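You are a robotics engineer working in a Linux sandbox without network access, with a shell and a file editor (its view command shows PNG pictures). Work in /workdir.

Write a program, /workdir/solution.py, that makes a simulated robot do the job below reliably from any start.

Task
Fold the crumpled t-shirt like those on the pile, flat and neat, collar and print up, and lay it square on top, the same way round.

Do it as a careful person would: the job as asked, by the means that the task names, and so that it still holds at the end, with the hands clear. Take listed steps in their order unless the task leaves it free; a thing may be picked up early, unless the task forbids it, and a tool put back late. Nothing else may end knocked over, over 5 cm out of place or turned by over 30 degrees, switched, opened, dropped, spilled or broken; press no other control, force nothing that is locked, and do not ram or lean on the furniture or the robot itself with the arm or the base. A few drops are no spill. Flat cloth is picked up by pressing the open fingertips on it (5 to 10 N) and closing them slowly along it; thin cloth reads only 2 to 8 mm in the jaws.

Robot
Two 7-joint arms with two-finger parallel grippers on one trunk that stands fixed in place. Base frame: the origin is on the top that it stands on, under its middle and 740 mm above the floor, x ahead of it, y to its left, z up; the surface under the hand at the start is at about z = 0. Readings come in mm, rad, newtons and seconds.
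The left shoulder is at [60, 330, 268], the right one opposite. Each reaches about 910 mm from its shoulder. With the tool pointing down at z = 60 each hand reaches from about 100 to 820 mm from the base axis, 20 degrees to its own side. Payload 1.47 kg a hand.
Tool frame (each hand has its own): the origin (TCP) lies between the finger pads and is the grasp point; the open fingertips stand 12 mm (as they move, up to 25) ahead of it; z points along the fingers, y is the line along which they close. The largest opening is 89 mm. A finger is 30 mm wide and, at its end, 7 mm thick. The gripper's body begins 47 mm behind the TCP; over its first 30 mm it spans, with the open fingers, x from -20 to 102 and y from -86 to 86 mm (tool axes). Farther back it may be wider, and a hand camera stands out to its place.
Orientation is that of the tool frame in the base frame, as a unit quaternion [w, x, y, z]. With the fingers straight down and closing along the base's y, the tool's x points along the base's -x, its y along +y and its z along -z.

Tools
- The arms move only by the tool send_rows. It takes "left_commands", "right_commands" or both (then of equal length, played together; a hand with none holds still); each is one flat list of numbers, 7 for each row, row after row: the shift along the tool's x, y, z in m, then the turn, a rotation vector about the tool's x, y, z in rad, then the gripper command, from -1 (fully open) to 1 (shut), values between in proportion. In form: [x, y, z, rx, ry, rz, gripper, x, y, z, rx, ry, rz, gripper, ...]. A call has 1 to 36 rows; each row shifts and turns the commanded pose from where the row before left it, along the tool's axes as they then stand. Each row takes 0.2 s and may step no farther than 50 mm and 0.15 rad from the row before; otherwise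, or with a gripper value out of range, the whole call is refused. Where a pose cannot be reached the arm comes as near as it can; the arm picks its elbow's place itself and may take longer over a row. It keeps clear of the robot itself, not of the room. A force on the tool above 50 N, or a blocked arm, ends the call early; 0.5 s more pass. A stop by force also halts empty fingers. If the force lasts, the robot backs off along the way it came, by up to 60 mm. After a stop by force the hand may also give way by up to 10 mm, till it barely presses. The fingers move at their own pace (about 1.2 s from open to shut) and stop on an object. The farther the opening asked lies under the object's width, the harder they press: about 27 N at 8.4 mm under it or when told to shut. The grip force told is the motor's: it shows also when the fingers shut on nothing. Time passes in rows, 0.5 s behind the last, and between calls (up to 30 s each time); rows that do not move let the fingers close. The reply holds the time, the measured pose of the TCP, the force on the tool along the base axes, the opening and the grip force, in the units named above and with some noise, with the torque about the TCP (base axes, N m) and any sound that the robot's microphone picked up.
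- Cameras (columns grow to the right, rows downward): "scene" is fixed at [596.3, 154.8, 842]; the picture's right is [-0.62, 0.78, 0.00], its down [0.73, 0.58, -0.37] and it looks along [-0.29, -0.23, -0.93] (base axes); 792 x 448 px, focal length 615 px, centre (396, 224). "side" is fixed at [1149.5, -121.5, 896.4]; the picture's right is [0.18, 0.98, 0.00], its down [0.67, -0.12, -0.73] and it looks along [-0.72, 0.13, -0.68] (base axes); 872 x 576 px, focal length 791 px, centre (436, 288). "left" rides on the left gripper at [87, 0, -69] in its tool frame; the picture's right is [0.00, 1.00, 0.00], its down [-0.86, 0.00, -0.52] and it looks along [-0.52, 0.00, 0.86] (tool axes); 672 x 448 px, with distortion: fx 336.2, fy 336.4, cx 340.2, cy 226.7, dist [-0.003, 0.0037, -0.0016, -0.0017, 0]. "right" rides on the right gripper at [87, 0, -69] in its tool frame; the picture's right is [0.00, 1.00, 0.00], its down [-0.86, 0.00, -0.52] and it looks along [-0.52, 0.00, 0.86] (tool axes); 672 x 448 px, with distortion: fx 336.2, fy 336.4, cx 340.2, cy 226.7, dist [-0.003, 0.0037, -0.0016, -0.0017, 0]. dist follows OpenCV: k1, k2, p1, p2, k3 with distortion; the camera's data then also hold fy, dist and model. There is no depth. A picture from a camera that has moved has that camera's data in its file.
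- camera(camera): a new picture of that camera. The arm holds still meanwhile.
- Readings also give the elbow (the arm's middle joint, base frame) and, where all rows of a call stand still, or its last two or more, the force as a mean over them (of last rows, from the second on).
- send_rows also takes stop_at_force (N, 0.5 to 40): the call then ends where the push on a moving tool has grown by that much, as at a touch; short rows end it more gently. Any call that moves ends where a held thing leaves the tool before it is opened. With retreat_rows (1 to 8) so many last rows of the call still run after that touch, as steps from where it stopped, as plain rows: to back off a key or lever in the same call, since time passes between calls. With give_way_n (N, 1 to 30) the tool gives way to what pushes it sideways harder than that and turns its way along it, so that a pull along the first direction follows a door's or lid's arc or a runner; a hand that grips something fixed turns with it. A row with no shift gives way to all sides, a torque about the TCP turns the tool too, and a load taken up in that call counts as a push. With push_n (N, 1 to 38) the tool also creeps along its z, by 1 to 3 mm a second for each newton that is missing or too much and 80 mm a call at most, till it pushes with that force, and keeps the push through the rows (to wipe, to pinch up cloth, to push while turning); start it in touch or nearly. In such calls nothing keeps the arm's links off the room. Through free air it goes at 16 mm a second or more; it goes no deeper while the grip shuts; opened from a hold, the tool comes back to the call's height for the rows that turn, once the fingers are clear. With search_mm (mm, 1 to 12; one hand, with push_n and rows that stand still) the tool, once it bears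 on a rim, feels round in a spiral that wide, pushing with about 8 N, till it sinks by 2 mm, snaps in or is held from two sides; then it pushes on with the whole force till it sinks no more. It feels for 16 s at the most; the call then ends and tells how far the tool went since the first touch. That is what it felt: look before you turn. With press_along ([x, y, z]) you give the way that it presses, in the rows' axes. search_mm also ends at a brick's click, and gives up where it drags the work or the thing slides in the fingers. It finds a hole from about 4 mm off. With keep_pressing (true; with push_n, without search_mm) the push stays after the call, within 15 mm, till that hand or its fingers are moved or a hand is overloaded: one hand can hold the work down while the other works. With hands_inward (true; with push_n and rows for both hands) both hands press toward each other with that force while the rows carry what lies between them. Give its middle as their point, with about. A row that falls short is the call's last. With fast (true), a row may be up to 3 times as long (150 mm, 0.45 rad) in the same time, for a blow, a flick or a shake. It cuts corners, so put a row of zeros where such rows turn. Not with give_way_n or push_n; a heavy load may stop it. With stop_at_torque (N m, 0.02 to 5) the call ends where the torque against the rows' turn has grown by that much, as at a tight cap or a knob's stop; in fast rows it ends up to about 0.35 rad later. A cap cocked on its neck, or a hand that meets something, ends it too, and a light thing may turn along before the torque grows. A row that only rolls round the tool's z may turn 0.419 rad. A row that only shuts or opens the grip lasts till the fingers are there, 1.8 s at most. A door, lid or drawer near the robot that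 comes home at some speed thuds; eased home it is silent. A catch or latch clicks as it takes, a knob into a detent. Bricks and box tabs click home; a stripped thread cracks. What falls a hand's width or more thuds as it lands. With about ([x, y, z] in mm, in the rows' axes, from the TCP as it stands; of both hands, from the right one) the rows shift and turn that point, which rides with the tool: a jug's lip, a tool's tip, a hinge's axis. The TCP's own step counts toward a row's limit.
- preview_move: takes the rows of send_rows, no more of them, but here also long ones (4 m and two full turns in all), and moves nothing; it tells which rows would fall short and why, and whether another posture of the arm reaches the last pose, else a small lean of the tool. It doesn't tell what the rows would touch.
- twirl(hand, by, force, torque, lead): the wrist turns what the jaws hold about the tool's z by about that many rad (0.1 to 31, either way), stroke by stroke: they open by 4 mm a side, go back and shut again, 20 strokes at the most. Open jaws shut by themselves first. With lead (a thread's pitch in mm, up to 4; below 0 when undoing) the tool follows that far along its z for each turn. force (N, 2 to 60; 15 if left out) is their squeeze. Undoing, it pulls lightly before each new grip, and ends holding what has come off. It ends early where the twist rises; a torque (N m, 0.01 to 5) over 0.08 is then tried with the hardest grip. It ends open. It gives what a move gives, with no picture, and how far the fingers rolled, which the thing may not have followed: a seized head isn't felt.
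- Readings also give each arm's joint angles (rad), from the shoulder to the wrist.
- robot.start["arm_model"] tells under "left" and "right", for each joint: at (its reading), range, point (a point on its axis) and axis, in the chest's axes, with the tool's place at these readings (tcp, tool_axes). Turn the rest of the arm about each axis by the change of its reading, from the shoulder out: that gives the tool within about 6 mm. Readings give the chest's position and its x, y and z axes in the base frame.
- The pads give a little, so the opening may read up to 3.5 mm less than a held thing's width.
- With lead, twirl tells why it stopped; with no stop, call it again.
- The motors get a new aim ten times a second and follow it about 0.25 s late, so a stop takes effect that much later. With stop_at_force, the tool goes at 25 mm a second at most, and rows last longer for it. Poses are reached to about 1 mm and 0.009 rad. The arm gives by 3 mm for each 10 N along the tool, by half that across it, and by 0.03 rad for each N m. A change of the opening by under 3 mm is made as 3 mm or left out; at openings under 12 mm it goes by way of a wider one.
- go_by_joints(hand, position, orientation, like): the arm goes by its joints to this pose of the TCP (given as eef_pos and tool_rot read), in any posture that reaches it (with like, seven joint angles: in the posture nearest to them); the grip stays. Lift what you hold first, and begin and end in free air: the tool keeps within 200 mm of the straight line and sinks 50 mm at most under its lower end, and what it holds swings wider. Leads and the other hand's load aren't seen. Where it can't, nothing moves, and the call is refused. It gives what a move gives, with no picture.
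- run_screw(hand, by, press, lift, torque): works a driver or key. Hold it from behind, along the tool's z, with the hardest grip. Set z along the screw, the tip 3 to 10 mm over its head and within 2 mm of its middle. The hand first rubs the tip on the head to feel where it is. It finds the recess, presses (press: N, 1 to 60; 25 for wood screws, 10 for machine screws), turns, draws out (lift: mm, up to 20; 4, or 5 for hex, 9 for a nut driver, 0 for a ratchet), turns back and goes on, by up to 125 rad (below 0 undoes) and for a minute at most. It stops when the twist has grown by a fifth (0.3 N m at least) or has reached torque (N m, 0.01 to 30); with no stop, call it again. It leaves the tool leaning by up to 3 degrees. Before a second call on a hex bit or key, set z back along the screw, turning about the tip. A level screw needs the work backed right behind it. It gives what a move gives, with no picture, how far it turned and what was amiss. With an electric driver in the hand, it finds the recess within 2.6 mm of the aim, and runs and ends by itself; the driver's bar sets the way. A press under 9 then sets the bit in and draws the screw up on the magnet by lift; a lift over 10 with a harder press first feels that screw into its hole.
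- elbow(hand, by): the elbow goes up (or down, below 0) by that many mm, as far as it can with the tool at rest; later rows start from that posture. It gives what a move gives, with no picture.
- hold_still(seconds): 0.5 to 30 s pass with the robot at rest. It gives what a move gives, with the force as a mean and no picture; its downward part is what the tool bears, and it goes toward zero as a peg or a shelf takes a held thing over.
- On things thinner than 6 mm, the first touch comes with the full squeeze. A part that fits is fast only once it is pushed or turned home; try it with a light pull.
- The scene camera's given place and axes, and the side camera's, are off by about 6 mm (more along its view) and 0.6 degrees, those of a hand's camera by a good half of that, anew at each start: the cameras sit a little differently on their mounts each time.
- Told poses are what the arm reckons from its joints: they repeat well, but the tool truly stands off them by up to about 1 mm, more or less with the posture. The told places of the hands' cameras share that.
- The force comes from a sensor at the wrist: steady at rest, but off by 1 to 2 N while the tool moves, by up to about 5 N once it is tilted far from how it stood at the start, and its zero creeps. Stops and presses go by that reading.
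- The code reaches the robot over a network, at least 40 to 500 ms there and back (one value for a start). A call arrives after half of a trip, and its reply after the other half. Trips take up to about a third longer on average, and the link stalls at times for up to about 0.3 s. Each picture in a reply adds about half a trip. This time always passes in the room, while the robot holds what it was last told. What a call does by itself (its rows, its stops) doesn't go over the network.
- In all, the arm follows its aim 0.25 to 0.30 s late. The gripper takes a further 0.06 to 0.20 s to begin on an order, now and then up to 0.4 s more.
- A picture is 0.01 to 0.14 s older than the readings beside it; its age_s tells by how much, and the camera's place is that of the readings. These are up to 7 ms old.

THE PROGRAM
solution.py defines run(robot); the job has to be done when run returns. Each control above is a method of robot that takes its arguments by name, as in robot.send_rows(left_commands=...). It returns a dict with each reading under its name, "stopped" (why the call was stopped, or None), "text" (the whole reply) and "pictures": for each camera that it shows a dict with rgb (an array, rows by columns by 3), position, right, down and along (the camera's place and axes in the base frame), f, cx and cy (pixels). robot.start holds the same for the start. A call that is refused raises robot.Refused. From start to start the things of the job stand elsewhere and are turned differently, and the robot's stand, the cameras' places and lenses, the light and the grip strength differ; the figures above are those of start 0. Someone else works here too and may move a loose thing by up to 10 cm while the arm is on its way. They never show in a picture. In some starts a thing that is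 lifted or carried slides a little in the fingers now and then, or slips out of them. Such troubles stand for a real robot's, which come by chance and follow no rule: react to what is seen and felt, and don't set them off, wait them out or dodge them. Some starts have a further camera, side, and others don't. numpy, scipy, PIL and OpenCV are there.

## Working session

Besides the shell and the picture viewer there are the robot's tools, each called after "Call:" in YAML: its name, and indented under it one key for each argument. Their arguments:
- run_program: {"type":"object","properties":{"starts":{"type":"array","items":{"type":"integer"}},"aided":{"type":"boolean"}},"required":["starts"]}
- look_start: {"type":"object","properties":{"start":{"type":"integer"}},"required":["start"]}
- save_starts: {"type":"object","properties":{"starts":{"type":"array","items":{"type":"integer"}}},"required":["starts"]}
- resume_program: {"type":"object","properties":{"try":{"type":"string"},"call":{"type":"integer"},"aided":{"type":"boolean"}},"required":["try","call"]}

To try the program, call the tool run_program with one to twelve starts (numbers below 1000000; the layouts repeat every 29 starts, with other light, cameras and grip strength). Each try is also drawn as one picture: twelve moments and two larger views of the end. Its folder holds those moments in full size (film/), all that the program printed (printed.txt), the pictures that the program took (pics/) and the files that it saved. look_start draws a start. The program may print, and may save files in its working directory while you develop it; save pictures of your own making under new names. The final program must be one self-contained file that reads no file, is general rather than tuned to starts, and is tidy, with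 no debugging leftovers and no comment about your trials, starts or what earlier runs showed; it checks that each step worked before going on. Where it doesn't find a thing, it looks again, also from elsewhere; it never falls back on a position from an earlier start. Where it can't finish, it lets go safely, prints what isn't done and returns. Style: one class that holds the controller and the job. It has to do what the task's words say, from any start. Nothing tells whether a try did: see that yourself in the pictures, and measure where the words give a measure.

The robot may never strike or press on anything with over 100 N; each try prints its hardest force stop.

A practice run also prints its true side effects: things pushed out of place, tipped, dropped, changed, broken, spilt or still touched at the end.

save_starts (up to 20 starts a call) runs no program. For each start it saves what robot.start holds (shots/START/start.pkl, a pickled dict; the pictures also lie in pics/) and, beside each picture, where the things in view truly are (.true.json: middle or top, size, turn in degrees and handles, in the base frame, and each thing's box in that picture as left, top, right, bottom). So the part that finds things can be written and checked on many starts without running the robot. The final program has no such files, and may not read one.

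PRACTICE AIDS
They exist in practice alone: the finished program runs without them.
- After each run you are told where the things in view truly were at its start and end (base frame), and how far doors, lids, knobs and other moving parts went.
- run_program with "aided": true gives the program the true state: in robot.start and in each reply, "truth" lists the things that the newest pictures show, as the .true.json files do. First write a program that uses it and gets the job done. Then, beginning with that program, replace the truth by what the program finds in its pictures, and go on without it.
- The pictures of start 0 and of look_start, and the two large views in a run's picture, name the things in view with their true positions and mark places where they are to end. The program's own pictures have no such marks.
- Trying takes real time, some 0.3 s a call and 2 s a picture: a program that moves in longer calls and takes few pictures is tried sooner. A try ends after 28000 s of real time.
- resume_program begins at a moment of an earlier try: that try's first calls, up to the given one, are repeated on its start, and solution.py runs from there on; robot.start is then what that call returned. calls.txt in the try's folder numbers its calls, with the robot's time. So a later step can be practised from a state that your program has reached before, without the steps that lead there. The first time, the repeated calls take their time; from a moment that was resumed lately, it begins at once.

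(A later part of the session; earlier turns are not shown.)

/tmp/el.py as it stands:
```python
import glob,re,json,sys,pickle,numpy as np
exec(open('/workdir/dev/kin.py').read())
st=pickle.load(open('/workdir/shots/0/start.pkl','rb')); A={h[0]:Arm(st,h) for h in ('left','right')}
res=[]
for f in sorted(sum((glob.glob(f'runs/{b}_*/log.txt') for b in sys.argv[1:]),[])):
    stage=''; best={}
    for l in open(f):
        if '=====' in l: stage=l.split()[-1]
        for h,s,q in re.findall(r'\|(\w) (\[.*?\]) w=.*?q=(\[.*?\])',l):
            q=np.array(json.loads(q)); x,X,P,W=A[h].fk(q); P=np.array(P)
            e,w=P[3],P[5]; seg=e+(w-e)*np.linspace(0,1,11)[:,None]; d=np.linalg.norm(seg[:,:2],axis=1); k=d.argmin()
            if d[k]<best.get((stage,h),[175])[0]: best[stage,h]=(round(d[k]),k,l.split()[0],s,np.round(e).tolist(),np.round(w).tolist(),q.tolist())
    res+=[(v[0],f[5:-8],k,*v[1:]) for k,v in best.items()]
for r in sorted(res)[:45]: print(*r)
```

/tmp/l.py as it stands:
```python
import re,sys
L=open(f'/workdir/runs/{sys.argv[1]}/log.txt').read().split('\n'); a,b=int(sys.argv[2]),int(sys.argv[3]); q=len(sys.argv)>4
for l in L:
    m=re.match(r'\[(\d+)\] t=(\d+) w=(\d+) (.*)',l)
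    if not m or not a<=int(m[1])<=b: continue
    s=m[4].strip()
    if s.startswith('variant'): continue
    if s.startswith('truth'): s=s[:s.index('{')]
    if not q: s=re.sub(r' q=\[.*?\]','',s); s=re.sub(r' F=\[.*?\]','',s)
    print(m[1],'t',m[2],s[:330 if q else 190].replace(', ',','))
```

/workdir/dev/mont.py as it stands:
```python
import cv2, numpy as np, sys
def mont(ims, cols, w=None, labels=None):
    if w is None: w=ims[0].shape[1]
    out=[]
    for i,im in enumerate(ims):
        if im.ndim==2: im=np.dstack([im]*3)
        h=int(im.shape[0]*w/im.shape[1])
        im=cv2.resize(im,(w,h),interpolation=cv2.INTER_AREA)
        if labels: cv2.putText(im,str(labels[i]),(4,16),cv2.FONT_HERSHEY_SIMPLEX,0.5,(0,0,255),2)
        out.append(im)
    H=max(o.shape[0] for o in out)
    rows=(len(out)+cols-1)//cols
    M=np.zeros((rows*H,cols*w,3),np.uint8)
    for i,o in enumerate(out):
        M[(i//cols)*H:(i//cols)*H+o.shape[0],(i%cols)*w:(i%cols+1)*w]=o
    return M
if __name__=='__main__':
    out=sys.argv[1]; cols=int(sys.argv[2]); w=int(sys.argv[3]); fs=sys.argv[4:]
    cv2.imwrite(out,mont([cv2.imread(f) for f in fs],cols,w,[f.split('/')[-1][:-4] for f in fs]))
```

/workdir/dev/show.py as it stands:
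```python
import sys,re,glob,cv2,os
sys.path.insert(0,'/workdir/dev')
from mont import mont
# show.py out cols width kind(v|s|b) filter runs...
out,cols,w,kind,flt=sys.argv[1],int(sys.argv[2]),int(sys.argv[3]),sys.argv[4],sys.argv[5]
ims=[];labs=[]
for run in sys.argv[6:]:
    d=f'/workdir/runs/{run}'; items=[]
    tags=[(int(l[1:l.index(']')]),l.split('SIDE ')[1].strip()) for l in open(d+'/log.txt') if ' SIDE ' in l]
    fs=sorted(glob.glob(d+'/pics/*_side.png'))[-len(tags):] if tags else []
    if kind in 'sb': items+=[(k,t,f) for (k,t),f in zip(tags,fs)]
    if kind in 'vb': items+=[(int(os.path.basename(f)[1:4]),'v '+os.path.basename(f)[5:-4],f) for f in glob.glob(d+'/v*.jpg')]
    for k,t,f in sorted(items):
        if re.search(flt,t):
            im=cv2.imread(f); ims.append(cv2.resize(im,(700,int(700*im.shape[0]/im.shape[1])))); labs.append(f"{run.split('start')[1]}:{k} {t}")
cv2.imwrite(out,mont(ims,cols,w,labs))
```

```bash
cd /workdir; python3 /tmp/l.py 023_start30 104 133 q | cut -c1-330; python3 /tmp/l.py 023_start10 71 80 q | cut -c1-330; grep -h STRETCH runs/023_start47/log.txt | head -3;  grep -h STRETCH runs/023_start10/log.txt
```

```text
104 t 258 send  |l [376,319,436,-2,31,-1] w=88.4 F=[-1.0,1.0,1.1] q=[-0.0,-0.9,0.0,2.3,0.1,1.2,-0.1] |r [400,-48,435,40,24,20] w=88.8 F=[0.5,-0.2,-0.1] q=[0.5,-0.5,0.1,2.1,0.1,1.0,-0.1]
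105 t 258 truth [[183,396,20],[116,5,8],[482,-47,-21],[491,396,43]] [620,147,2] 
106 t 258 truth [[183,396,20],[116,5,8],[482,-47,-21],[491,396,43]] [620,147,2] 
106 t 258 PRINTS [[(613,461),'129.5deg']]
106 t 258 FIND_PILE True
106 t 258 PRINTS [[(415,183),'-8.6deg']]
106 t 258 BAY [(476,343),'128.3deg']
106 t 258 PLAN [85.2,[(282,-36),'16.0deg']]
106 t 258 PINCH {'l': (313,418),'r': (252,-4)} [81.7,{'l': (112,144),'r': (233,-279)}] {'opening': 42}
107 t 263 send  |l [315,418,18,-99,-1,-10] w=42.4 F=[-0.2,-0.4,0.5] q=[0.6,-0.4,-1.2,2.9,-0.4,0.6,-1.9] |r [251,-3,16,82,0,0] w=42.0 F=[0.7,0.1,-0.3] q=[0.7,0.1,0.3,2.6,-0.1,0.5,-0.3]
108 t 268 send  |l [316,416,5,-99,-1,-10] w=3.6 F=[0.3,-1.6,6.4] q=[0.7,-0.3,-1.2,2.9,-0.3,0.5,-1.9] |r [252,-2,3,82,0,0] w=4.0 F=[-0.2,-0.5,6.1] q=[0.7,0.1,0.3,2.6,-0.1,0.4,-0.3]
109 t 269 send  |l [316,416,197,-98,0,0] w=3.6 F=[0.1,-0.2,-0.3] q=[0.3,-0.8,-0.5,2.6,-0.4,1.3,-1.6] |r [251,-3,196,82,0,0] w=4.0 F=[0.7,0.0,-0.8] q=[0.7,-0.3,0.3,2.4,0.1,1.1,-0.5]
110 t 272 send stopped in row 2 (left hand): the force on the tool changed by as much |l [320,445,197,-98,0,0] w=3.6 F=[-0.3,-3.6,-0.5] q=[0.3,-0.8,-0.6,2.6,-0.4,1.3,-1.7] |r [246,-31,198,82,0,0] w=4.0 F=[0.7,3.0,-0.6] q=[0.7,-0.4,0.3,2.4,0.1,1.1,-0.5]
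110 t 272 STRETCH 482.0
111 t 275 send  |l [472,264,374,-74,0,0] w=3.6 F=[0.8,-2.1,0.2] q=[0.4,-0.2,-0.3,1.7,-0.0,1.6,-1.1] |r [603,-192,376,106,0,0] w=4.0 F=[-0.7,1.9,-1.1] q=[0.3,0.4,-0.1,1.1,0.0,1.7,-1.6]
112 t 275 truth [[453,259,79],[555,-181,84],[608,-187,134],[446,285,161]] [531,49,35] 
112 t 275 SIDE halve hang
113 t 279 send  |l [114,144,16,-73,5,19] w=3.6 F=[0.7,1.3,1.3] q=[0.8,-0.3,0.7,2.9,0.1,0.8,0.1] |r [234,-282,16,107,-20,-6] w=4.0 F=[0.0,-0.3,0.0] q=[0.4,-0.2,-0.2,2.9,-0.1,0.8,-1.5]
114 t 281 send  |l [114,144,16,-73,5,19] w=33.6 F=[0.1,1.4,0.3] q=[0.8,-0.3,0.7,2.9,0.1,0.8,0.1] |r [233,-282,17,107,-20,-6] w=34.0 F=[0.0,0.1,0.0] q=[0.4,-0.3,-0.2,2.9,-0.1,0.8,-1.5]
115 t 282 send  |l [89,137,108,-74,3,11] w=33.6 F=[-0.4,0.2,1.3] q=[1.0,-0.8,0.5,2.9,0.3,1.2,-0.1] |r [209,-289,109,106,-18,-5] w=34.0 F=[0.2,-0.3,-0.2] q=[0.4,-0.7,-0.1,2.9,-0.1,1.3,-1.5]
115 t 282 ===== draw_pile
116 t 286 send  |l [491,464,435,17,29,9] w=88.8 F=[-0.8,1.7,0.7] q=[0.1,-0.5,-0.3,2.1,-0.2,1.1,0.2] |r [209,-289,109,106,-18,-5] w=34.0 F=[0.4,0.0,-0.3] q=[0.4,-0.7,-0.1,2.9,-0.1,1.3,-1.5]
117 t 286 truth [[361,235,2],[385,-106,-152],[323,-204,-205],[265,240,11]] [499,28,2] 
117 t 286 pile {'name': 'folded blue t-shirt','centre': [583.0,488.0,29.0],'size': [286.0,372.0,20.0],'yaw': 40.0,'tilt': 0,'foot_top_z': [20.0,39.0]}
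117 t 286 PRINTS [[(606,453),'129.7deg']]
117 t 286 FIND_PILE True
117 t 286 BAY [(476,343),'128.3deg']
118 t 290 send  |l [491,464,435,17,29,9] w=88.8 F=[-0.8,1.7,0.8] q=[0.1,-0.5,-0.3,2.1,-0.2,1.1,0.2] |r [379,-415,470,-15,30,-8] w=34.0 F=[-0.1,-0.7,-0.5] q=[-0.3,-0.8,0.0,2.2,0.1,1.3,-0.1]
119 t 294 send  |l [723,602,61,40,5,2] w=88.8 F=[-0.2,0.3,0.5] q=[-0.2,1.0,-0.4,1.0,0.3,1.1,0.2] |r [379,-415,470,-15,30,-8] w=34.0 F=[0.2,-0.4,-0.7] q=[-0.3,-0.9,0.0,2.2,0.1,1.3,-0.1]
120 t 298 send  |l [722,603,-4,40,4,2] w=88.8 F=[0.0,0.2,0.7] q=[-0.2,1.1,-0.3,1.0,0.4,1.0,0.2] |r [379,-415,470,-15,30,-8] w=34.0 F=[0.3,-0.5,-0.6] q=[-0.3,-0.9,0.0,2.2,0.1,1.3,-0.1]
121 t 301 send  |l [576,473,-4,38,0,0] w=88.8 F=[-0.4,0.0,0.4] q=[0.1,0.6,-0.4,2.0,0.4,0.7,0.2] |r [379,-415,470,-15,30,-8] w=34.0 F=[0.1,-0.5,-0.7] q=[-0.3,-0.9,0.0,2.2,0.1,1.3,-0.1]
122 t 304 send  |l [594,486,124,38,0,0] w=88.8 F=[0.0,0.0,0.3] q=[0.1,0.4,-0.5,1.8,0.2,1.0,0.2] |r [379,-415,470,-15,30,-8] w=34.0 F=[0.5,-0.5,-0.6] q=[-0.3,-0.9,0.0,2.2,0.1,1.3,-0.1]
123 t 306 send  |l [350,365,434,6,31,3] w=88.8 F=[-1.0,1.1,0.4] q=[0.3,-1.1,-0.2,2.3,-0.3,1.3,0.3] |r [379,-415,470,-15,30,-8] w=34.0 F=[0.2,-0.6,-0.3] q=[-0.3,-0.9,0.0,2.2,0.1,1.3,-0.1]
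124 t 306 truth [[361,235,2],[385,-106,-152],[324,-205,-205],[265,240,11]] [499,28,2] 
124 t 306 pile {'name': 'folded blue t-shirt','centre': [450.0,372.0,29.0],'size': [286.0,372.0,20.0],'yaw': 40.0,'tilt': 0,'foot_top_z': [20.0,39.0]}
124 t 306 PRINTS [[(471,339),'130.5deg']]
124 t 306 FIND_PILE True
125 t 306 truth [[361,235,2],[385,-106,-152],[324,-205,-205],[265,240,11]] [499,28,2] 
125 t 306 pile {'name': 'folded blue t-shirt','centre': [450.0,372.0,29.0],'size': [286.0,372.0,20.0],'yaw': 40.0,'tilt': 0,'foot_top_z': [20.0,39.0]}
125 t 306 SIDE draw_pile end
125 t 306 ===== tuck
126 t 309 send  |l [256,159,435,-41,20,-18] w=88.8 F=[-0.6,-0.3,0.9] q=[0.7,-1.1,0.0,2.3,0.0,1.4,-0.0] |r [281,-192,436,32,20,12] w=88.8 F=[0.4,-0.1,0.0] q=[0.1,-1.0,0.2,2.2,0.3,1.5,-0.3]
127 t 309 truth [[361,235,2],[385,-106,-152],[324,-205,-205],[265,240,11]] [499,28,2] 
128 t 309 truth [[361,235,2],[385,-106,-152],[324,-205,-205],[265,240,11]] [499,28,2] 
128 t 309 PRINTS [[(469,340),'130.4deg']]
128 t 309 FIND_PILE True
128 t 309 PRINTS [[(304,-30),'16.7deg']]
128 t 309 SHEAR 0.8
128 t 309 BORDER [150.1,'-1.2deg',1.9]
128 t 309 SQUARED [[(304,-30),'15.5deg'],-150.1]
128 t 309 PINCH {'l': (406,137),'r': (141,63)} [15.5,{'l': (279,384),'r': (458,175)}] {'opening': 62,'force': 8,'thickness': 12,'least': 4.4}
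129 t 313 send  |l [406,138,22,16,0,0] w=62.0 F=[-0.3,-0.4,0.8] q=[0.3,0.1,0.2,2.5,-0.0,0.5,0.8] |r [139,61,22,16,0,0] w=62.0 F=[0.0,-0.4,-0.5] q=[-0.3,-0.9,1.7,2.4,1.2,1.0,0.3]
130 t 316 send stopped in row 6 (right hand): the arm was blocked (forearm on the rob |l [407,137,3,16,0,0] w=52.0 F=[-0.9,0.5,3.6] q=[0.3,0.2,0.2,2.5,-0.1,0.5,0.8] |r [138,63,5,16,0,1] w=52.0 F=[0.7,-0.5,2.0] q=[-0.4,-0.9,1.8,2.4,1.2,1.0,0.3]
131 t 318 send  |l [425,70,199,15,0,0] w=0.0 F=[-0.2,0.1,0.4] q=[0.4,-0.1,0.2,2.1,0.0,1.1,0.9] |r [156,-4,200,16,0,0] w=0.0 F=[0.1,0.2,-0.3] q=[0.0,-0.9,1.0,2.4,0.8,1.4,0.3]
131 t 318 FAILED the cloth left the left hand
132 t 318 truth [[362,234,2],[385,-106,-152],[323,-205,-205],[265,239,11]] [499,28,2] 
132 t 318 SIDE tuck failed
132 t 318 ===== recover
133 t 320 send  |l [425,70,199,16,0,0] w=60.0 F=[-0.1,0.1,0.3] q=[0.4,-0.1,0.2,2.1,0.0,1.1,0.9] |r [156,-4,200,16,0,0] w=60.4 F=[0.4,-0.2,-0.5] q=[0.0,-0.9,1.0,2.4,0.8,1.4,0.3]
71 t 182 truth [[208,417,14],[128,-16,2],[524,-135,15],[593,357,40]] [675,75,2] 
71 t 182 PRINTS []
71 t 182 FIND_PILE False
71 t 182 PRINTS [[(467,123),'-13.6deg']]
71 t 182 BAY [(559,196),'154.2deg']
71 t 182 PLAN [25.7,[(294,-126),'12.0deg']]
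71 t 182 PINCH {'l': (381,364),'r': (294,-51)} [78.2,{'l': (137,65),'r': (228,-365)}] {'opening': 42}
72 t 188 send  |l [381,363,56,-102,0,0] w=41.7 F=[-0.3,0.2,-0.2] q=[0.3,-0.2,-0.4,2.8,-0.1,0.6,-1.8] |r [294,-52,16,-101,0,0] w=42.0 F=[0.7,-0.1,0.1] q=[-0.3,0.1,1.1,2.6,-0.2,0.5,2.8]
73 t 192 send  |l [381,363,27,-102,0,0] w=0.0 F=[-0.2,0.5,0.2] q=[0.3,-0.1,-0.4,2.8,-0.1,0.5,-1.8] |r [295,-50,3,-101,1,0] w=3.9 F=[-1.2,-1.0,10.7] q=[-0.2,0.2,1.0,2.6,-0.4,0.4,2.9]
74 t 193 send  |l [381,363,27,-102,0,0] w=42.0 F=[-1.4,0.6,0.2] q=[0.3,-0.1,-0.4,2.8,-0.1,0.5,-1.8] |r [295,-50,3,-101,1,0] w=3.6 F=[-1.2,-1.0,9.7] q=[-0.2,0.2,1.0,2.6,-0.4,0.4,2.9]
75 t 195 send  |l [378,352,56,-102,0,0] w=54.0 F=[0.2,0.3,-0.2] q=[0.3,-0.2,-0.4,2.8,-0.1,0.6,-1.7] |r [295,-50,3,-101,1,0] w=3.6 F=[-1.2,-0.8,9.9] q=[-0.2,0.2,1.0,2.6,-0.4,0.4,2.9]
76 t 199 send  |l [378,352,31,-102,0,0] w=0.0 F=[-0.1,0.0,-0.4] q=[0.3,-0.1,-0.4,2.8,-0.1,0.5,-1.8] |r [295,-50,3,-101,1,0] w=3.6 F=[-1.1,-1.1,9.9] q=[-0.2,0.2,1.0,2.6,-0.4,0.4,2.9]
77 t 201 send  |l [378,352,31,-102,0,0] w=53.5 F=[-1.5,0.4,0.2] q=[0.3,-0.1,-0.4,2.8,-0.1,0.5,-1.8] |r [295,-50,3,-101,1,0] w=3.6 F=[-0.9,-0.9,10.1] q=[-0.2,0.2,1.0,2.6,-0.4,0.4,2.9]
78 t 202 send  |l [377,340,57,-102,0,0] w=66.4 F=[0.0,-0.2,-0.1] q=[0.3,-0.3,-0.3,2.8,-0.1,0.6,-1.7] |r [295,-50,3,-101,1,0] w=3.6 F=[-1.1,-1.1,10.1] q=[-0.2,0.2,1.0,2.6,-0.4,0.4,2.9]
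79 t 206 send  |l [376,340,20,-102,0,0] w=0.0 F=[-0.1,0.2,-0.5] q=[0.3,-0.1,-0.4,2.8,-0.1,0.4,-1.7] |r [295,-50,3,-101,1,0] w=3.6 F=[-0.8,-0.7,9.9] q=[-0.2,0.2,1.0,2.6,-0.4,0.4,2.9]
80 t 208 send  |l [376,340,20,-102,0,0] w=65.5 F=[-1.8,0.0,-0.3] q=[0.3,-0.1,-0.4,2.8,-0.1,0.4,-1.7] |r [295,-50,3,-101,1,0] w=3.6 F=[-1.0,-0.8,9.7] q=[-0.2,0.2,1.0,2.6,-0.4,0.4,2.9]
80 t 208 FAILED a pinch stays empty
[18] t=72 w=640    STRETCH 635.4
[27] t=110 w=1118    STRETCH 728.5
[39] t=148 w=1660    STRETCH 627.6
[29] t=77 w=770    STRETCH 691.2
[41] t=111 w=1236    STRETCH 599.6
[60] t=164 w=1791    STRETCH 438.1
[92] t=250 w=2874    STRETCH 567.6
[101] t=284 w=3298    STRETCH 691.8
[113] t=319 w=3741    STRETCH 471.3
[125] t=351 w=4014    STRETCH 534.1
```

```bash
cd /workdir; python3 /tmp/el.py 023 022 021 | cut -c1-230 | head -40; cat dev/kin.py | head -60
```

```text
33 023_start30 ('tuck', 'r') 8 [129] [139, 61, 22, 16, 0, 0] [-148.0, -211.0, 445.0] [64.0, 22.0, 291.0] [-0.3, -0.9, 1.7, 2.4, 1.2, 1.0, 0.3]
50 023_start30 ('lay_out', 'r') 10 [98] [252, 2, 371, 33, 45, -6] [-99.0, -374.0, 516.0] [19.0, -46.0, 554.0] [0.5, -0.7, 0.8, 2.2, -0.3, 1.2, 0.7]
51 021_start5 ('take_below', 'l') 5 [143] [167, -138, 15, 4, 0, 0] [-38.0, 164.0, 495.0] [114.0, -94.0, 312.0] [-0.8, -0.6, 2.1, 2.1, 0.8, 0.8, 0.9]
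51 023_start10 ('take_tip', 'r') 1 [111] [355, 158, 5, -26, 0, 0] [6.0, -60.0, 382.0] [268.0, 144.0, 267.0] [-1.2, -1.1, 2.0, 1.7, 1.1, 1.1, 0.9]
61 023_start47 ('take_lowest', 'r') 3 [105] [257, 144, 4, 24, 0, 0] [-25.0, -113.0, 453.0] [187.0, 105.0, 279.0] [-1.0, -0.8, 2.1, 2.0, 0.9, 0.9, 0.2]
66 021_start18 ('take_lobe', 'r') 10 [10] [108, -69, 9, -54, 6, -8] [-217.0, -305.0, 373.0] [15.0, -64.0, 267.0] [0.1, -1.2, 1.6, 2.7, 1.2, 1.2, 1.6]
67 022_start36 ('take_below', 'r') 3 [66] [281, 113, 5, -10, 0, 0] [-31.0, -100.0, 433.0] [223.0, 68.0, 258.0] [-1.0, -0.9, 2.0, 2.1, 1.0, 0.9, 0.6]
68 022_start51 ('take_below', 'l') 2 [88] [324, -130, 4, 7, 0, 0] [-8.0, 92.0, 433.0] [248.0, -107.0, 296.0] [-1.1, -0.9, 2.0, 1.9, 1.0, 1.0, 0.5]
71 022_start40 ('lay_out', 'r') 10 [52] [262, -33, 373, 31, 44, -8] [-145.0, -376.0, 479.0] [15.0, -69.0, 540.0] [0.4, -0.9, 0.8, 2.3, -0.2, 1.2, 0.5]
71 022_start49 ('lay_out', 'r') 10 [63] [249, -49, 374, 12, 45, -8] [-145.0, -376.0, 479.0] [15.0, -69.0, 540.0] [0.4, -0.9, 0.8, 2.3, -0.1, 1.2, 0.8]
71 022_start51 ('lay_out', 'r') 10 [112] [262, -15, 372, 31, 44, -9] [-127.0, -349.0, 498.0] [49.0, -52.0, 563.0] [0.3, -0.8, 0.8, 2.2, -0.2, 1.2, 0.6]
71 023_start40 ('lay_out', 'r') 10 [55] [263, -31, 374, 32, 45, -8] [-125.0, -367.0, 498.0] [39.0, -59.0, 533.0] [0.4, -0.8, 0.8, 2.3, -0.2, 1.2, 0.5]
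74 022_start36 ('recover', 'r') 2 [115] [362, 23, 5, -11, 0, 0] [-34.0, -90.0, 416.0] [272.0, 15.0, 280.0] [-1.0, -1.0, 1.8, 2.2, 1.2, 1.1, 0.3]
82 021_start11 ('lay_out', 'r') 10 [110] [257, -40, 371, 29, 44, -10] [-170.0, -338.0, 457.0] [40.0, -71.0, 545.0] [0.2, -1.0, 0.8, 2.3, -0.0, 1.2, 0.4]
82 021_start18 ('take_below', 'r') 8 [62] [162, 53, 119, 75, -1, 0] [-108.0, -243.0, 498.0] [112.0, 2.0, 376.0] [-0.2, -0.7, 1.4, 2.4, 0.8, 1.1, -0.6]
82 022_start30 ('take_below', 'r') 0 [136] [356, 201, 5, -4, 0, 0] [53.0, -62.0, 397.0] [276.0, 160.0, 240.0] [-1.4, -1.0, 2.3, 1.6, 0.8, 1.0, 0.7]
84 021_start11 ('change_hands', 'r') 10 [127] [259, -29, 372, 30, 44, -9] [-10.0, -402.0, 548.0] [61.0, -58.0, 569.0] [1.0, -0.5, 0.4, 2.2, -0.6, 1.4, 0.9]
84 021_start11 ('recover', 'r') 10 [131] [259, -28, 372, 31, 44, -9] [-10.0, -402.0, 548.0] [61.0, -58.0, 569.0] [1.0, -0.5, 0.4, 2.2, -0.6, 1.4, 0.9]
85 021_start14 ('halve', 'l') 10 [125] [127, 6, 99, -80, 0, 0] [-93.0, 328.0, 523.0] [67.0, 52.0, 376.0] [0.3, -0.6, 1.1, 2.6, 0.7, 0.9, -0.5]
86 021_start14 ('take_below', 'l') 0 [103] [351, 260, 4, 110, 0, 0] [-6.0, 86.0, 425.0] [291.0, 192.0, 270.0] [-1.1, -1.0, 1.6, 2.7, 1.3, 1.0, 1.3]
87 022_start35 ('lay_out', 'r') 10 [52] [255, -38, 374, 26, 44, -8] [-116.0, -388.0, 501.0] [40.0, -77.0, 551.0] [0.5, -0.8, 0.7, 2.3, -0.3, 1.3, 0.7]
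88 023_start40 ('tuck', 'r') 8 [94] [173, -4, 6, 11, 0, 0] [-175.0, -203.0, 400.0] [110.0, -36.0, 278.0] [-0.3, -1.1, 1.6, 2.6, 1.3, 1.1, 0.2]
89 023_start55 ('lay_out', 'l') 10 [51] [253, 66, 371, -24, 44, 9] [-168.0, 361.0, 457.0] [36.0, 81.0, 518.0] [0.3, -1.0, 0.8, 2.4, -0.0, 1.2, 0.5]
89 023_start55 ('recover', 'l') 10 [55] [253, 65, 373, -24, 44, 9] [-168.0, 361.0, 457.0] [36.0, 81.0, 518.0] [0.3, -1.0, 0.8, 2.4, -0.0, 1.2, 0.5]
91 021_start12 ('lay_out', 'r') 10 [51] [262, -19, 373, 35, 45, -6] [-95.0, -376.0, 518.0] [64.0, -64.0, 539.0] [0.5, -0.7, 0.7, 2.3, -0.3, 1.2, 0.6]
91 022_start40 ('tuck', 'r') 8 [91] [175, 4, 7, 11, 0, 0] [-161.0, -207.0, 425.0] [111.0, -37.0, 282.0] [-0.3, -1.0, 1.6, 2.6, 1.3, 1.1, 0.2]
91 023_start24 ('lay_out', 'l') 10 [138] [240, 88, 373, -27, 44, 11] [-202.0, 345.0, 408.0] [11.0, 90.0, 523.0] [0.2, -1.2, 0.8, 2.4, 0.1, 1.3, 0.2]
91 023_start24 ('recover', 'l') 10 [142] [240, 88, 373, -27, 43, 11] [-202.0, 345.0, 408.0] [11.0, 90.0, 523.0] [0.2, -1.2, 0.8, 2.4, 0.1, 1.3, 0.2]
91 023_start36 ('lay_out', 'r') 10 [63] [270, -8, 372, 36, 45, -5] [-95.0, -376.0, 518.0] [64.0, -64.0, 539.0] [0.5, -0.7, 0.7, 2.3, -0.3, 1.2, 0.6]
92 022_start55 ('lay_out', 'l') 10 [75] [255, 58, 373, -24, 44, 9] [-136.0, 398.0, 482.0] [15.0, 91.0, 560.0] [0.5, -0.9, 0.7, 2.3, -0.3, 1.3, 0.7]
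94 021_start18 ('lay_out', 'r') 10 [90] [256, -86, 371, 29, 44, -10] [-202.0, -319.0, 408.0] [35.0, -87.0, 523.0] [0.1, -1.2, 0.8, 2.4, 0.2, 1.3, 0.1]
95 023_start10 ('take_lowest', 'r') 5 [99] [226, 85, 4, 93, 0, 0] [-21.0, -155.0, 495.0] [167.0, 34.0, 267.0] [-0.9, -0.6, 2.1, 2.3, 0.8, 0.7, -1.0]
96 022_start13 ('lay_out', 'l') 10 [66] [257, 58, 373, -10, 44, 9] [-142.0, 378.0, 482.0] [39.0, 87.0, 560.0] [0.4, -0.9, 0.7, 2.3, -0.2, 1.2, 0.9]
96 022_start13 ('recover', 'l') 10 [70] [257, 59, 372, -10, 44, 10] [-142.0, 378.0, 482.0] [39.0, 87.0, 560.0] [0.4, -0.9, 0.7, 2.3, -0.2, 1.3, 0.9]
96 022_start13 ('take_below', 'r') 2 [120] [322, -237, 5, -102, -2, -10] [-69.0, -83.0, 373.0] [259.0, -149.0, 267.0] [-0.9, -1.2, 1.6, 2.7, 1.3, 1.2, 1.4]
96 023_start10 ('lay_out', 'r') 10 [63] [255, -49, 371, 19, 45, -8] [-141.0, -379.0, 482.0] [39.0, -88.0, 560.0] [0.4, -0.9, 0.7, 2.3, -0.2, 1.2, 0.8]
97 023_start28 ('take_tip', 'l') 1 [74] [351, -138, 15, 1, 0, 0] [39.0, 95.0, 450.0] [274.0, -118.0, 300.0] [-1.3, -0.8, 2.2, 1.8, 0.8, 0.9, 0.5]
99 022_start49 ('tuck', 'r') 8 [95] [165, 41, 6, 13, 0, 0] [4.0, -223.0, 540.0] [105.0, -7.0, 283.0] [-0.7, -0.3, 2.1, 2.5, 0.5, 0.5, 0.7]
102 023_start30 ('recover', 'r') 9 [133] [156, -4, 200, 16, 0, 0] [-152.0, -286.0, 472.0] [102.0, -43.0, 470.0] [0.0, -0.9, 1.0, 2.4, 0.8, 1.4, 0.3]
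105 021_start5 ('take_below', 'r') 4 [55] [255, 93, 6, 1, 0, 0] [-3.0, -148.0, 495.0] [201.0, 50.0, 288.0] [-1.0, -0.6, 2.1, 2.2, 0.8, 0.7, 0.6]
class Arm:
    def __init__(s, start, hand):
        m=start['arm_model'][hand]; s.hand=hand
        A=np.array(start['chest axes'],float).T; c=np.array(start['chest position'],float)
        s.at=np.array(m['at']); s.lo,s.hi=np.array(m['range']).T
        s.point=np.array(m['point'])@A.T+c; s.axis=np.array(m['axis'])@A.T
        s.axis/=np.linalg.norm(s.axis,axis=1)[:,None]
        s.tcp=A@np.array(m['tcp'])+c; s.axes=A@np.array(m['tool_axes']).T
        s.K=np.array([[[0,-a[2],a[1]],[a[2],0,-a[0]],[-a[1],a[0],0]] for a in s.axis]); s.K2=s.K@s.K
        s.shoulder=s.point[0]
    def fk(s,q):
        d=np.asarray(q)-s.at
        T=np.eye(3)+np.sin(d)[:,None,None]*s.K+(1-np.cos(d))[:,None,None]*s.K2
        R=np.eye(3); t=np.zeros(3); P=np.empty((7,3)); W=np.empty((7,3))
        for i in range(7):
            P[i]=R@s.point[i]+t; W[i]=R@s.axis[i]
            R=R@T[i]; t=P[i]-R@s.point[i]
        return R@s.tcp+t, R@s.axes, P, W
    def ik(s,p,R,q,iters=40,margin=0.08):
        M=R.as_matrix(); q=np.array(q,float)
        for _ in range(iters):
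            x,X,P,W=s.fk(q)
            e=np.r_[(p-x)/300,cv2.Rodrigues(M@X.T)[0].ravel()]
            if np.abs(e).max()<2e-3: return q,0.0
            J=np.vstack([np.cross(W,x-P).T/300,W.T])
            for k in range(2):
                dq=J.T@np.linalg.solve(J@J.T+0.003*np.eye(6),e)
                hit=((q>=s.hi-margin)&(dq>0))|((q<=s.lo+margin)&(dq<0))
                if not hit.any(): break
                J[:,hit]=0
            q=np.clip(q+dq*min(1,0.5/np.abs(dq).max()),s.lo+margin,s.hi-margin)
        return q,float(np.linalg.norm(e))
    def seed(s,p):
        az=np.arctan2(p[1]-s.shoulder[1],p[0]-s.shoulder[0])*s.axis[0][2]
        return np.array([az,0,0,1.5,0,1.2,0.0])
```

```bash
cd /workdir; python3 dev/show.py /tmp/a.png 5 400 v take_tip 023_start30 023_start47 023_start3 023_start4 023_start8 023_start10 023_start36 023_start40 023_start55; grep -n "PLAN\|END\|==== take_tip" runs/023_start30/log.txt | head -20 | cut -c1-150
```

```text
14:[7] t=12 w=17    END [(226, -85), 112.1]
40:[21] t=51 w=436    PLAN [49.3, [(468, 132), '-142.0deg']]
45:[25] t=63 w=565    END [(414, 159), -130.2]
49:[27] t=70 w=654    TAKE_END (414, 159)
53:[29] t=79 w=769 ===== take_tip
54:[29] t=79 w=769    PLAN [1.5, [(402, 144), '12.0deg']]
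55:[29] t=79 w=769    PLAN [74.4, [(270, 222), '178.0deg']]
67:[37] t=93 w=959    END [(311, 186), -170.2]
71:[39] t=100 w=1068    TAKE_END (311, 186)
76:[41] t=110 w=1211    PLAN [9.3, [(354, 126), '-6.0deg']]
77:[41] t=110 w=1211    PLAN [6.1, [(246, 126), '178.0deg']]
92:[50] t=124 w=1417    PLAN [49.7, [(468, 132), '-142.0deg']]
97:[54] t=138 w=1596    END [(466, 132), -147.9]
101:[56] t=145 w=1679    TAKE_END (466, 132)
105:[58] t=153 w=1782 ===== take_tip
106:[58] t=153 w=1782    PLAN [1.5, [(402, 144), '12.0deg']]
107:[58] t=153 w=1782    PLAN [75.0, [(270, 222), '178.0deg']]
119:[66] t=167 w=1973    END [(314, 198), -169.4]
123:[68] t=175 w=2077    TAKE_END (314, 198)
128:[70] t=183 w=2199    PLAN [8.9, [(348, 120), '-6.0deg']]
```

View /tmp/a.png

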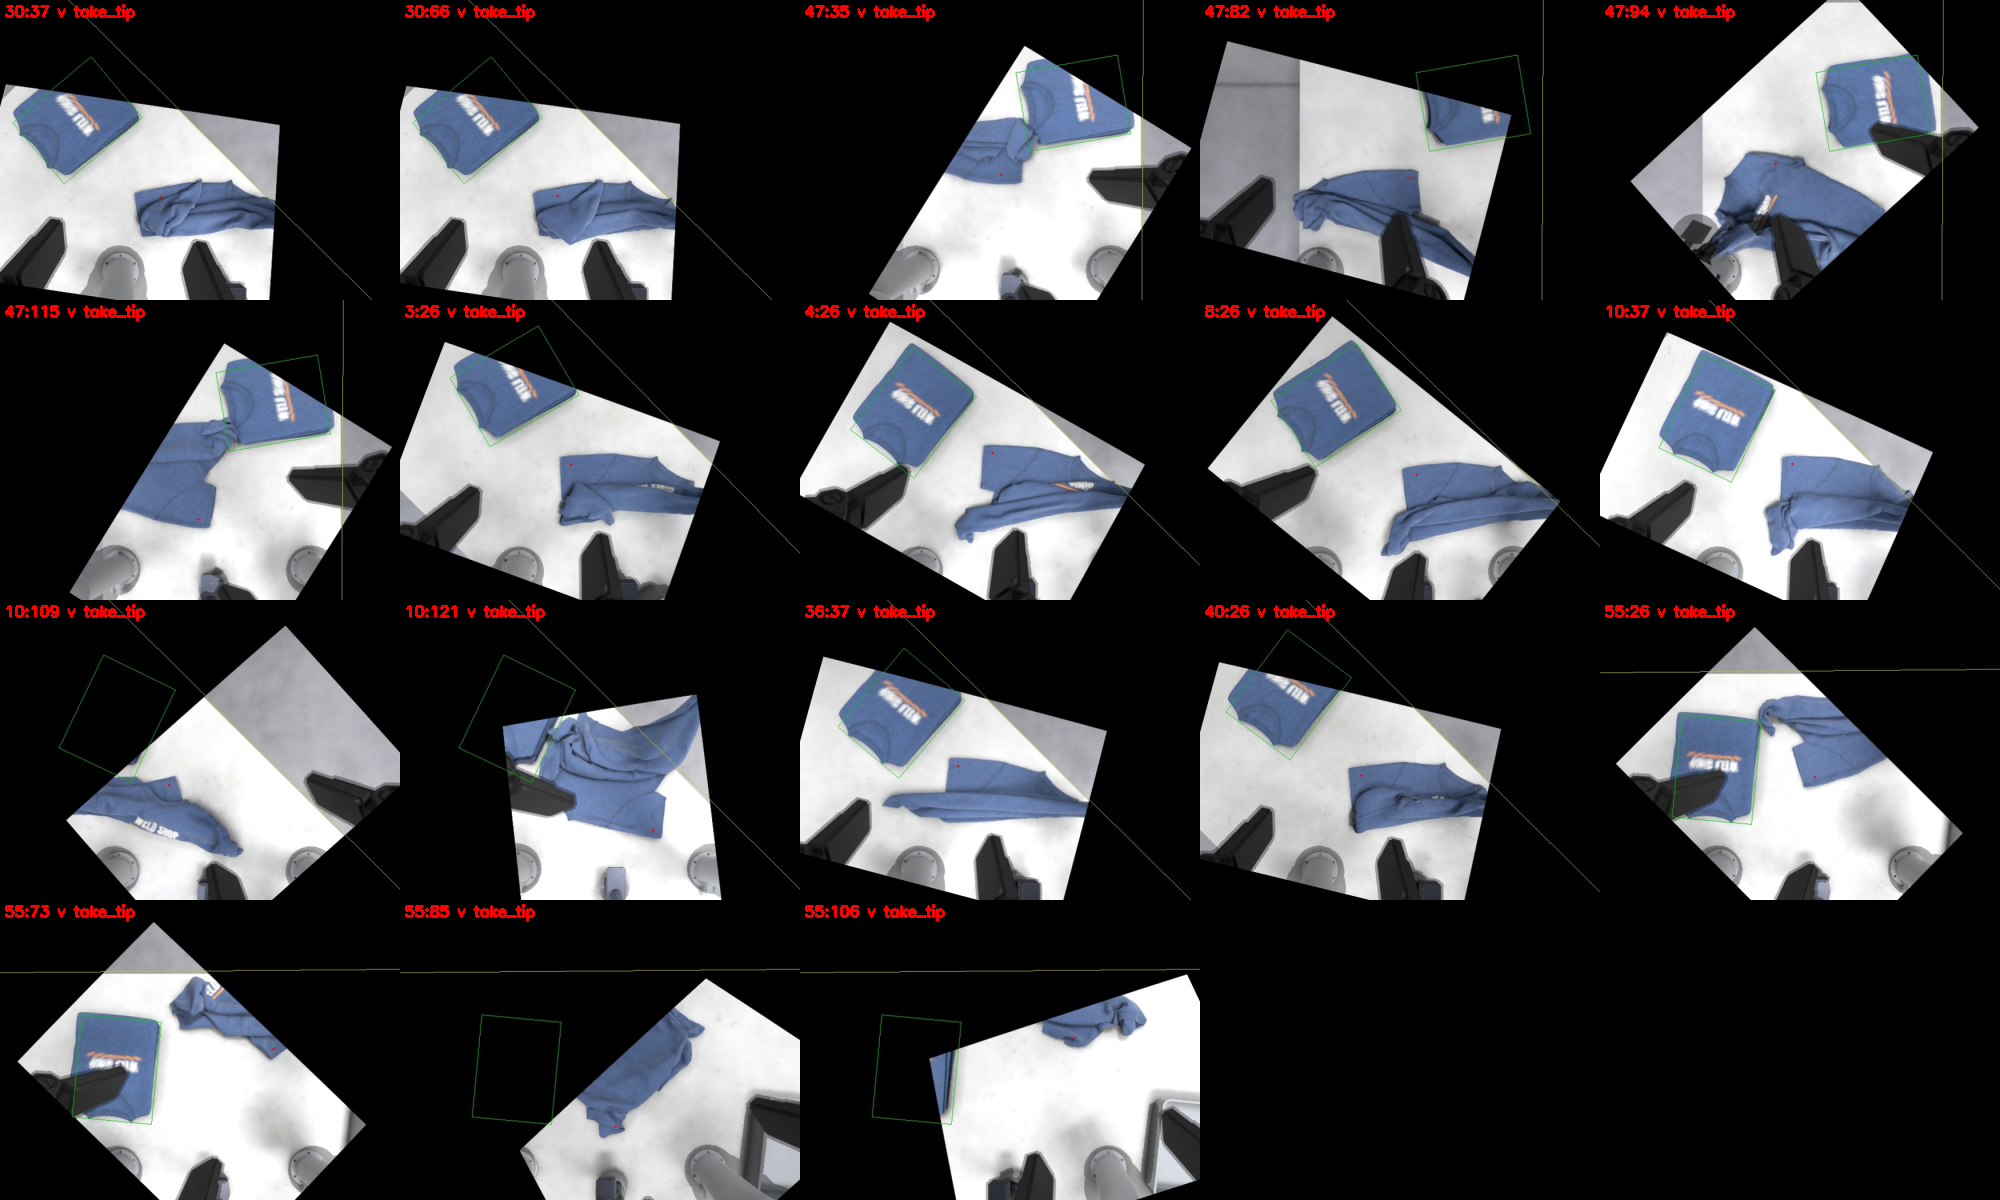

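```bash
cd /workdir; cat runs/02[0-3]_*/log.txt | grep -o "send stopped[^|]*" | sed 's/row [0-9]*/row N/' | sort | uniq -c | sort -rn | head; grep -h "forearm on" runs/*/calls.txt | cut -c1-400 | head -3; cat dev/replay.py; cat w/kin_open.py; grep -n "def \|elbow" w/mock.py | head -40
```

```text
    155 send stopped in row N (left hand): the force on the tool changed by as much 
    132 send stopped in row N (right hand): the force on the tool changed by as muc 
      1 send stopped in row N (right hand): the held thing left the tool; the comma 
      1 send stopped in row N (right hand): the arm was blocked (forearm on the rob 
import sys,glob,re,json,pickle,cv2,numpy as np
sys.path.insert(0,'/workdir/w'); import main as M
from main import *
class Rb: pass
def views_of(d):
    """list of (call number, stage, [pictures]) for the program's views"""
    vs=sorted(glob.glob(d+'/v*.jpg')); calls=[l for l in open(d+'/calls.txt')]
    pics=sorted(glob.glob(d+'/pics/*_left.png')+glob.glob(d+'/pics/*_right.png'))[2:]
    groups=[]
    for f in pics:
        n=int(f.split('/')[-1][:3])
        if groups and groups[-1][-1][0]==n-1 and f.endswith('right.png') and groups[-1][-1][1].endswith('left.png'): groups[-1].append((n,f))
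        else: groups.append([(n,f)])
    if len(groups)!=len(vs): print("(views differ)",end=" ")
    return [(int(v.split('/')[-1][1:4]),v.split('/')[-1][5:-4],[f for _,f in g]) for v,g in zip(vs,groups)]
def folder(pile=None,brink=None):
    x=ShirtFolder.__new__(ShirtFolder); x.white={}; x.pile=pile; x.brink=brink; x.now={h+'_elbow':[0,0,0] for h in HANDS}
    x.state=lambda h:np.zeros(6); x.body=lambda *a:(np.full((1,23,3),5000.),np.ones(23))
    return x
def load(x,fs):
    x.views=[]
    for f in fs:
        p=json.load(open(f[:-4]+'.json')); p['rgb']=cv2.imread(f)[...,::-1]; x.views.append(x.study('left' if 'left' in f else 'right',p))
"""kinematics only: opening on all layouts"""
import sys,os,numpy as np
src=open('kin_test.py').read(); exec(src[:src.index("for n in map")])
class O(K):
    def plan(s,*a):
        c,f=ShirtFolder.plan(s,*a); s.costs.setdefault(s.stage,[]).append(round(c)); s.last=f; return c,f
    def take_lobe(s):
        h=s.first; s.make_way(h); s.pinch({h:complex(*s.robot.L['heap'])+100*unit(-135)},45); return h
    def outline(s,near,*a,**k): return near+np.array([0,1j,1])
    def end(s,points,way): return points[0]+(way*40 if s.stage.startswith('low') else 0)+s.rng.normal(0,25)+1j*s.rng.normal(0,35), azimuth(-way)+s.rng.normal(0,20)
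    def stretch(s,limit,pull):
        span=s.spans.pop(0) if s.spans else 440; m,a,_=s.pair(); s.carry([(m,a,span,s.tip('left')[2],0j)],slack=80); return span
    def find_hem(s,frame,least): return frame if s.span==630 else None
    def let_down(s,free,span): s.span=span; s.stage=f'{span}{free[0]}'; return super().let_down(free,span)
    def take_tip(s,free,span):
        super().take_tip(free,span); return s.spans[0]==630
    def take_lowest(s,h): s.stage='low'+h[0]; super().take_lowest(h)
    def take_corners(s,hem,order): s.pinch({h:world(hem,-32+212*side) for h,side in zip(order,(1j,-1j))},azimuth(hem[1])+90)
    def top_print(s,*a):
        super().top_print(*a); return s.pile
    def detour(s,a,b):
        w=super().detour(a,b); s.det+=max(map(len,w.values()))>1; return w
for n in map(int,sys.argv[1:]):
  for first,spans in (('right',[712,630]),('right',[712,510,630]),('left',[712,630]),('right',[560,712,300,712,630])):
    n_=n; r=Robot(n); x=O(r); L=r.L; x.gaps={}; x.shorts=[]; x.costs={}; x.first=first; x.spans=list(spans); x.rng=np.random.default_rng(n); x.det=0
    d=unit(L['yaw']+90); x.pile=(complex(*L['pile'])-41*d,d); v=complex(*r.v); x.brink=(v*L['edge'],v)
    pl=patch(300,440,-100,100,10.0); x.middle=pl.flat[np.argmin(x.trespass(pl)+0.3*abs(pl-400))]
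    ro=local(x.brink,0j); x.leeway=max(ROOM-abs(ro.real)-abs(ro.imag-local(x.brink,world(x.pile,40)).imag),0)
    for h in HANDS: x.unwind(h)
    err=''
    try:
        x.stage='first'; x.open_out(); t=r.t
        for st in ('lay_out','halve','draw_pile','tuck','return_pile') if os.environ.get('ALL') and spans==[712,630] and first=='right' else (): x.stage=st; x.stretch=lambda *a:K.stretch(x,*a); getattr(x,st)()
    except RuntimeError as e: err=f'FAILED {x.stage} {e}'
    print(n,first[0],round(x.leeway),'t',round(r.t),'det',x.det,'gap',min(x.gaps.values()),{k:min(c) for k,c in x.costs.items()},err,x.shorts[:2],flush=True)
8:def inside(poly,P): return np.array([cv2.pointPolygonTest(poly.astype(np.float32),(float(p[0]),float(p[1])),True) for p in P])
10:    def __init__(s,c,rng):
37:    def at(s,u,v):
40:    def step(s,dt,tips,floor):
56:    def __init__(s,n,seed=0):
64:    def floor(s,x):
67:    def pose(s,h): x,X,_,_=s.arm[h].fk(s.q[h]); return x,Rot.from_matrix(X)
68:    def tip(s,h): x,R=s.pose(h); return x+R.apply([0,0,24])
69:    def tension(s):
73:    def read(s,stopped=None,text=''):
77:            r.update({h+'_eef_pos':x.round(1).tolist(),h+'_tool_rot':[q[3],*q[:3]],h+'_ft_force':(s.tension()*d/np.linalg.norm(d)).round(1).tolist(),h+'_width':3. if h in s.cloth.pins else round(s.w[h],1),h+'_gripper_force':0,h+'_joint angles':s.q[h].tolist(),h+'_elbow':s.arm[h].fk(s.q[h])[2][3].tolist()})
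79:    def truth(s):
82:    def advance(s,old,n=5):
86:    def setgrip(s,h,g):
95:    def send_rows(s,left_commands=None,right_commands=None,stop_at_force=None,push_n=None,fast=False,dry=False,**kw):
127:    def preview_move(s,**kw): return s.send_rows(dry=True,**kw)
128:    def go_by_joints(s,hand,position,orientation,like=None):
132:    def hold_still(s,seconds): s.advance({h:s.tip(h) for h in H},int(seconds*25)); s.n+=1; return s.read()
133:    def render(s,c):
160:    def camera(s,camera):
```

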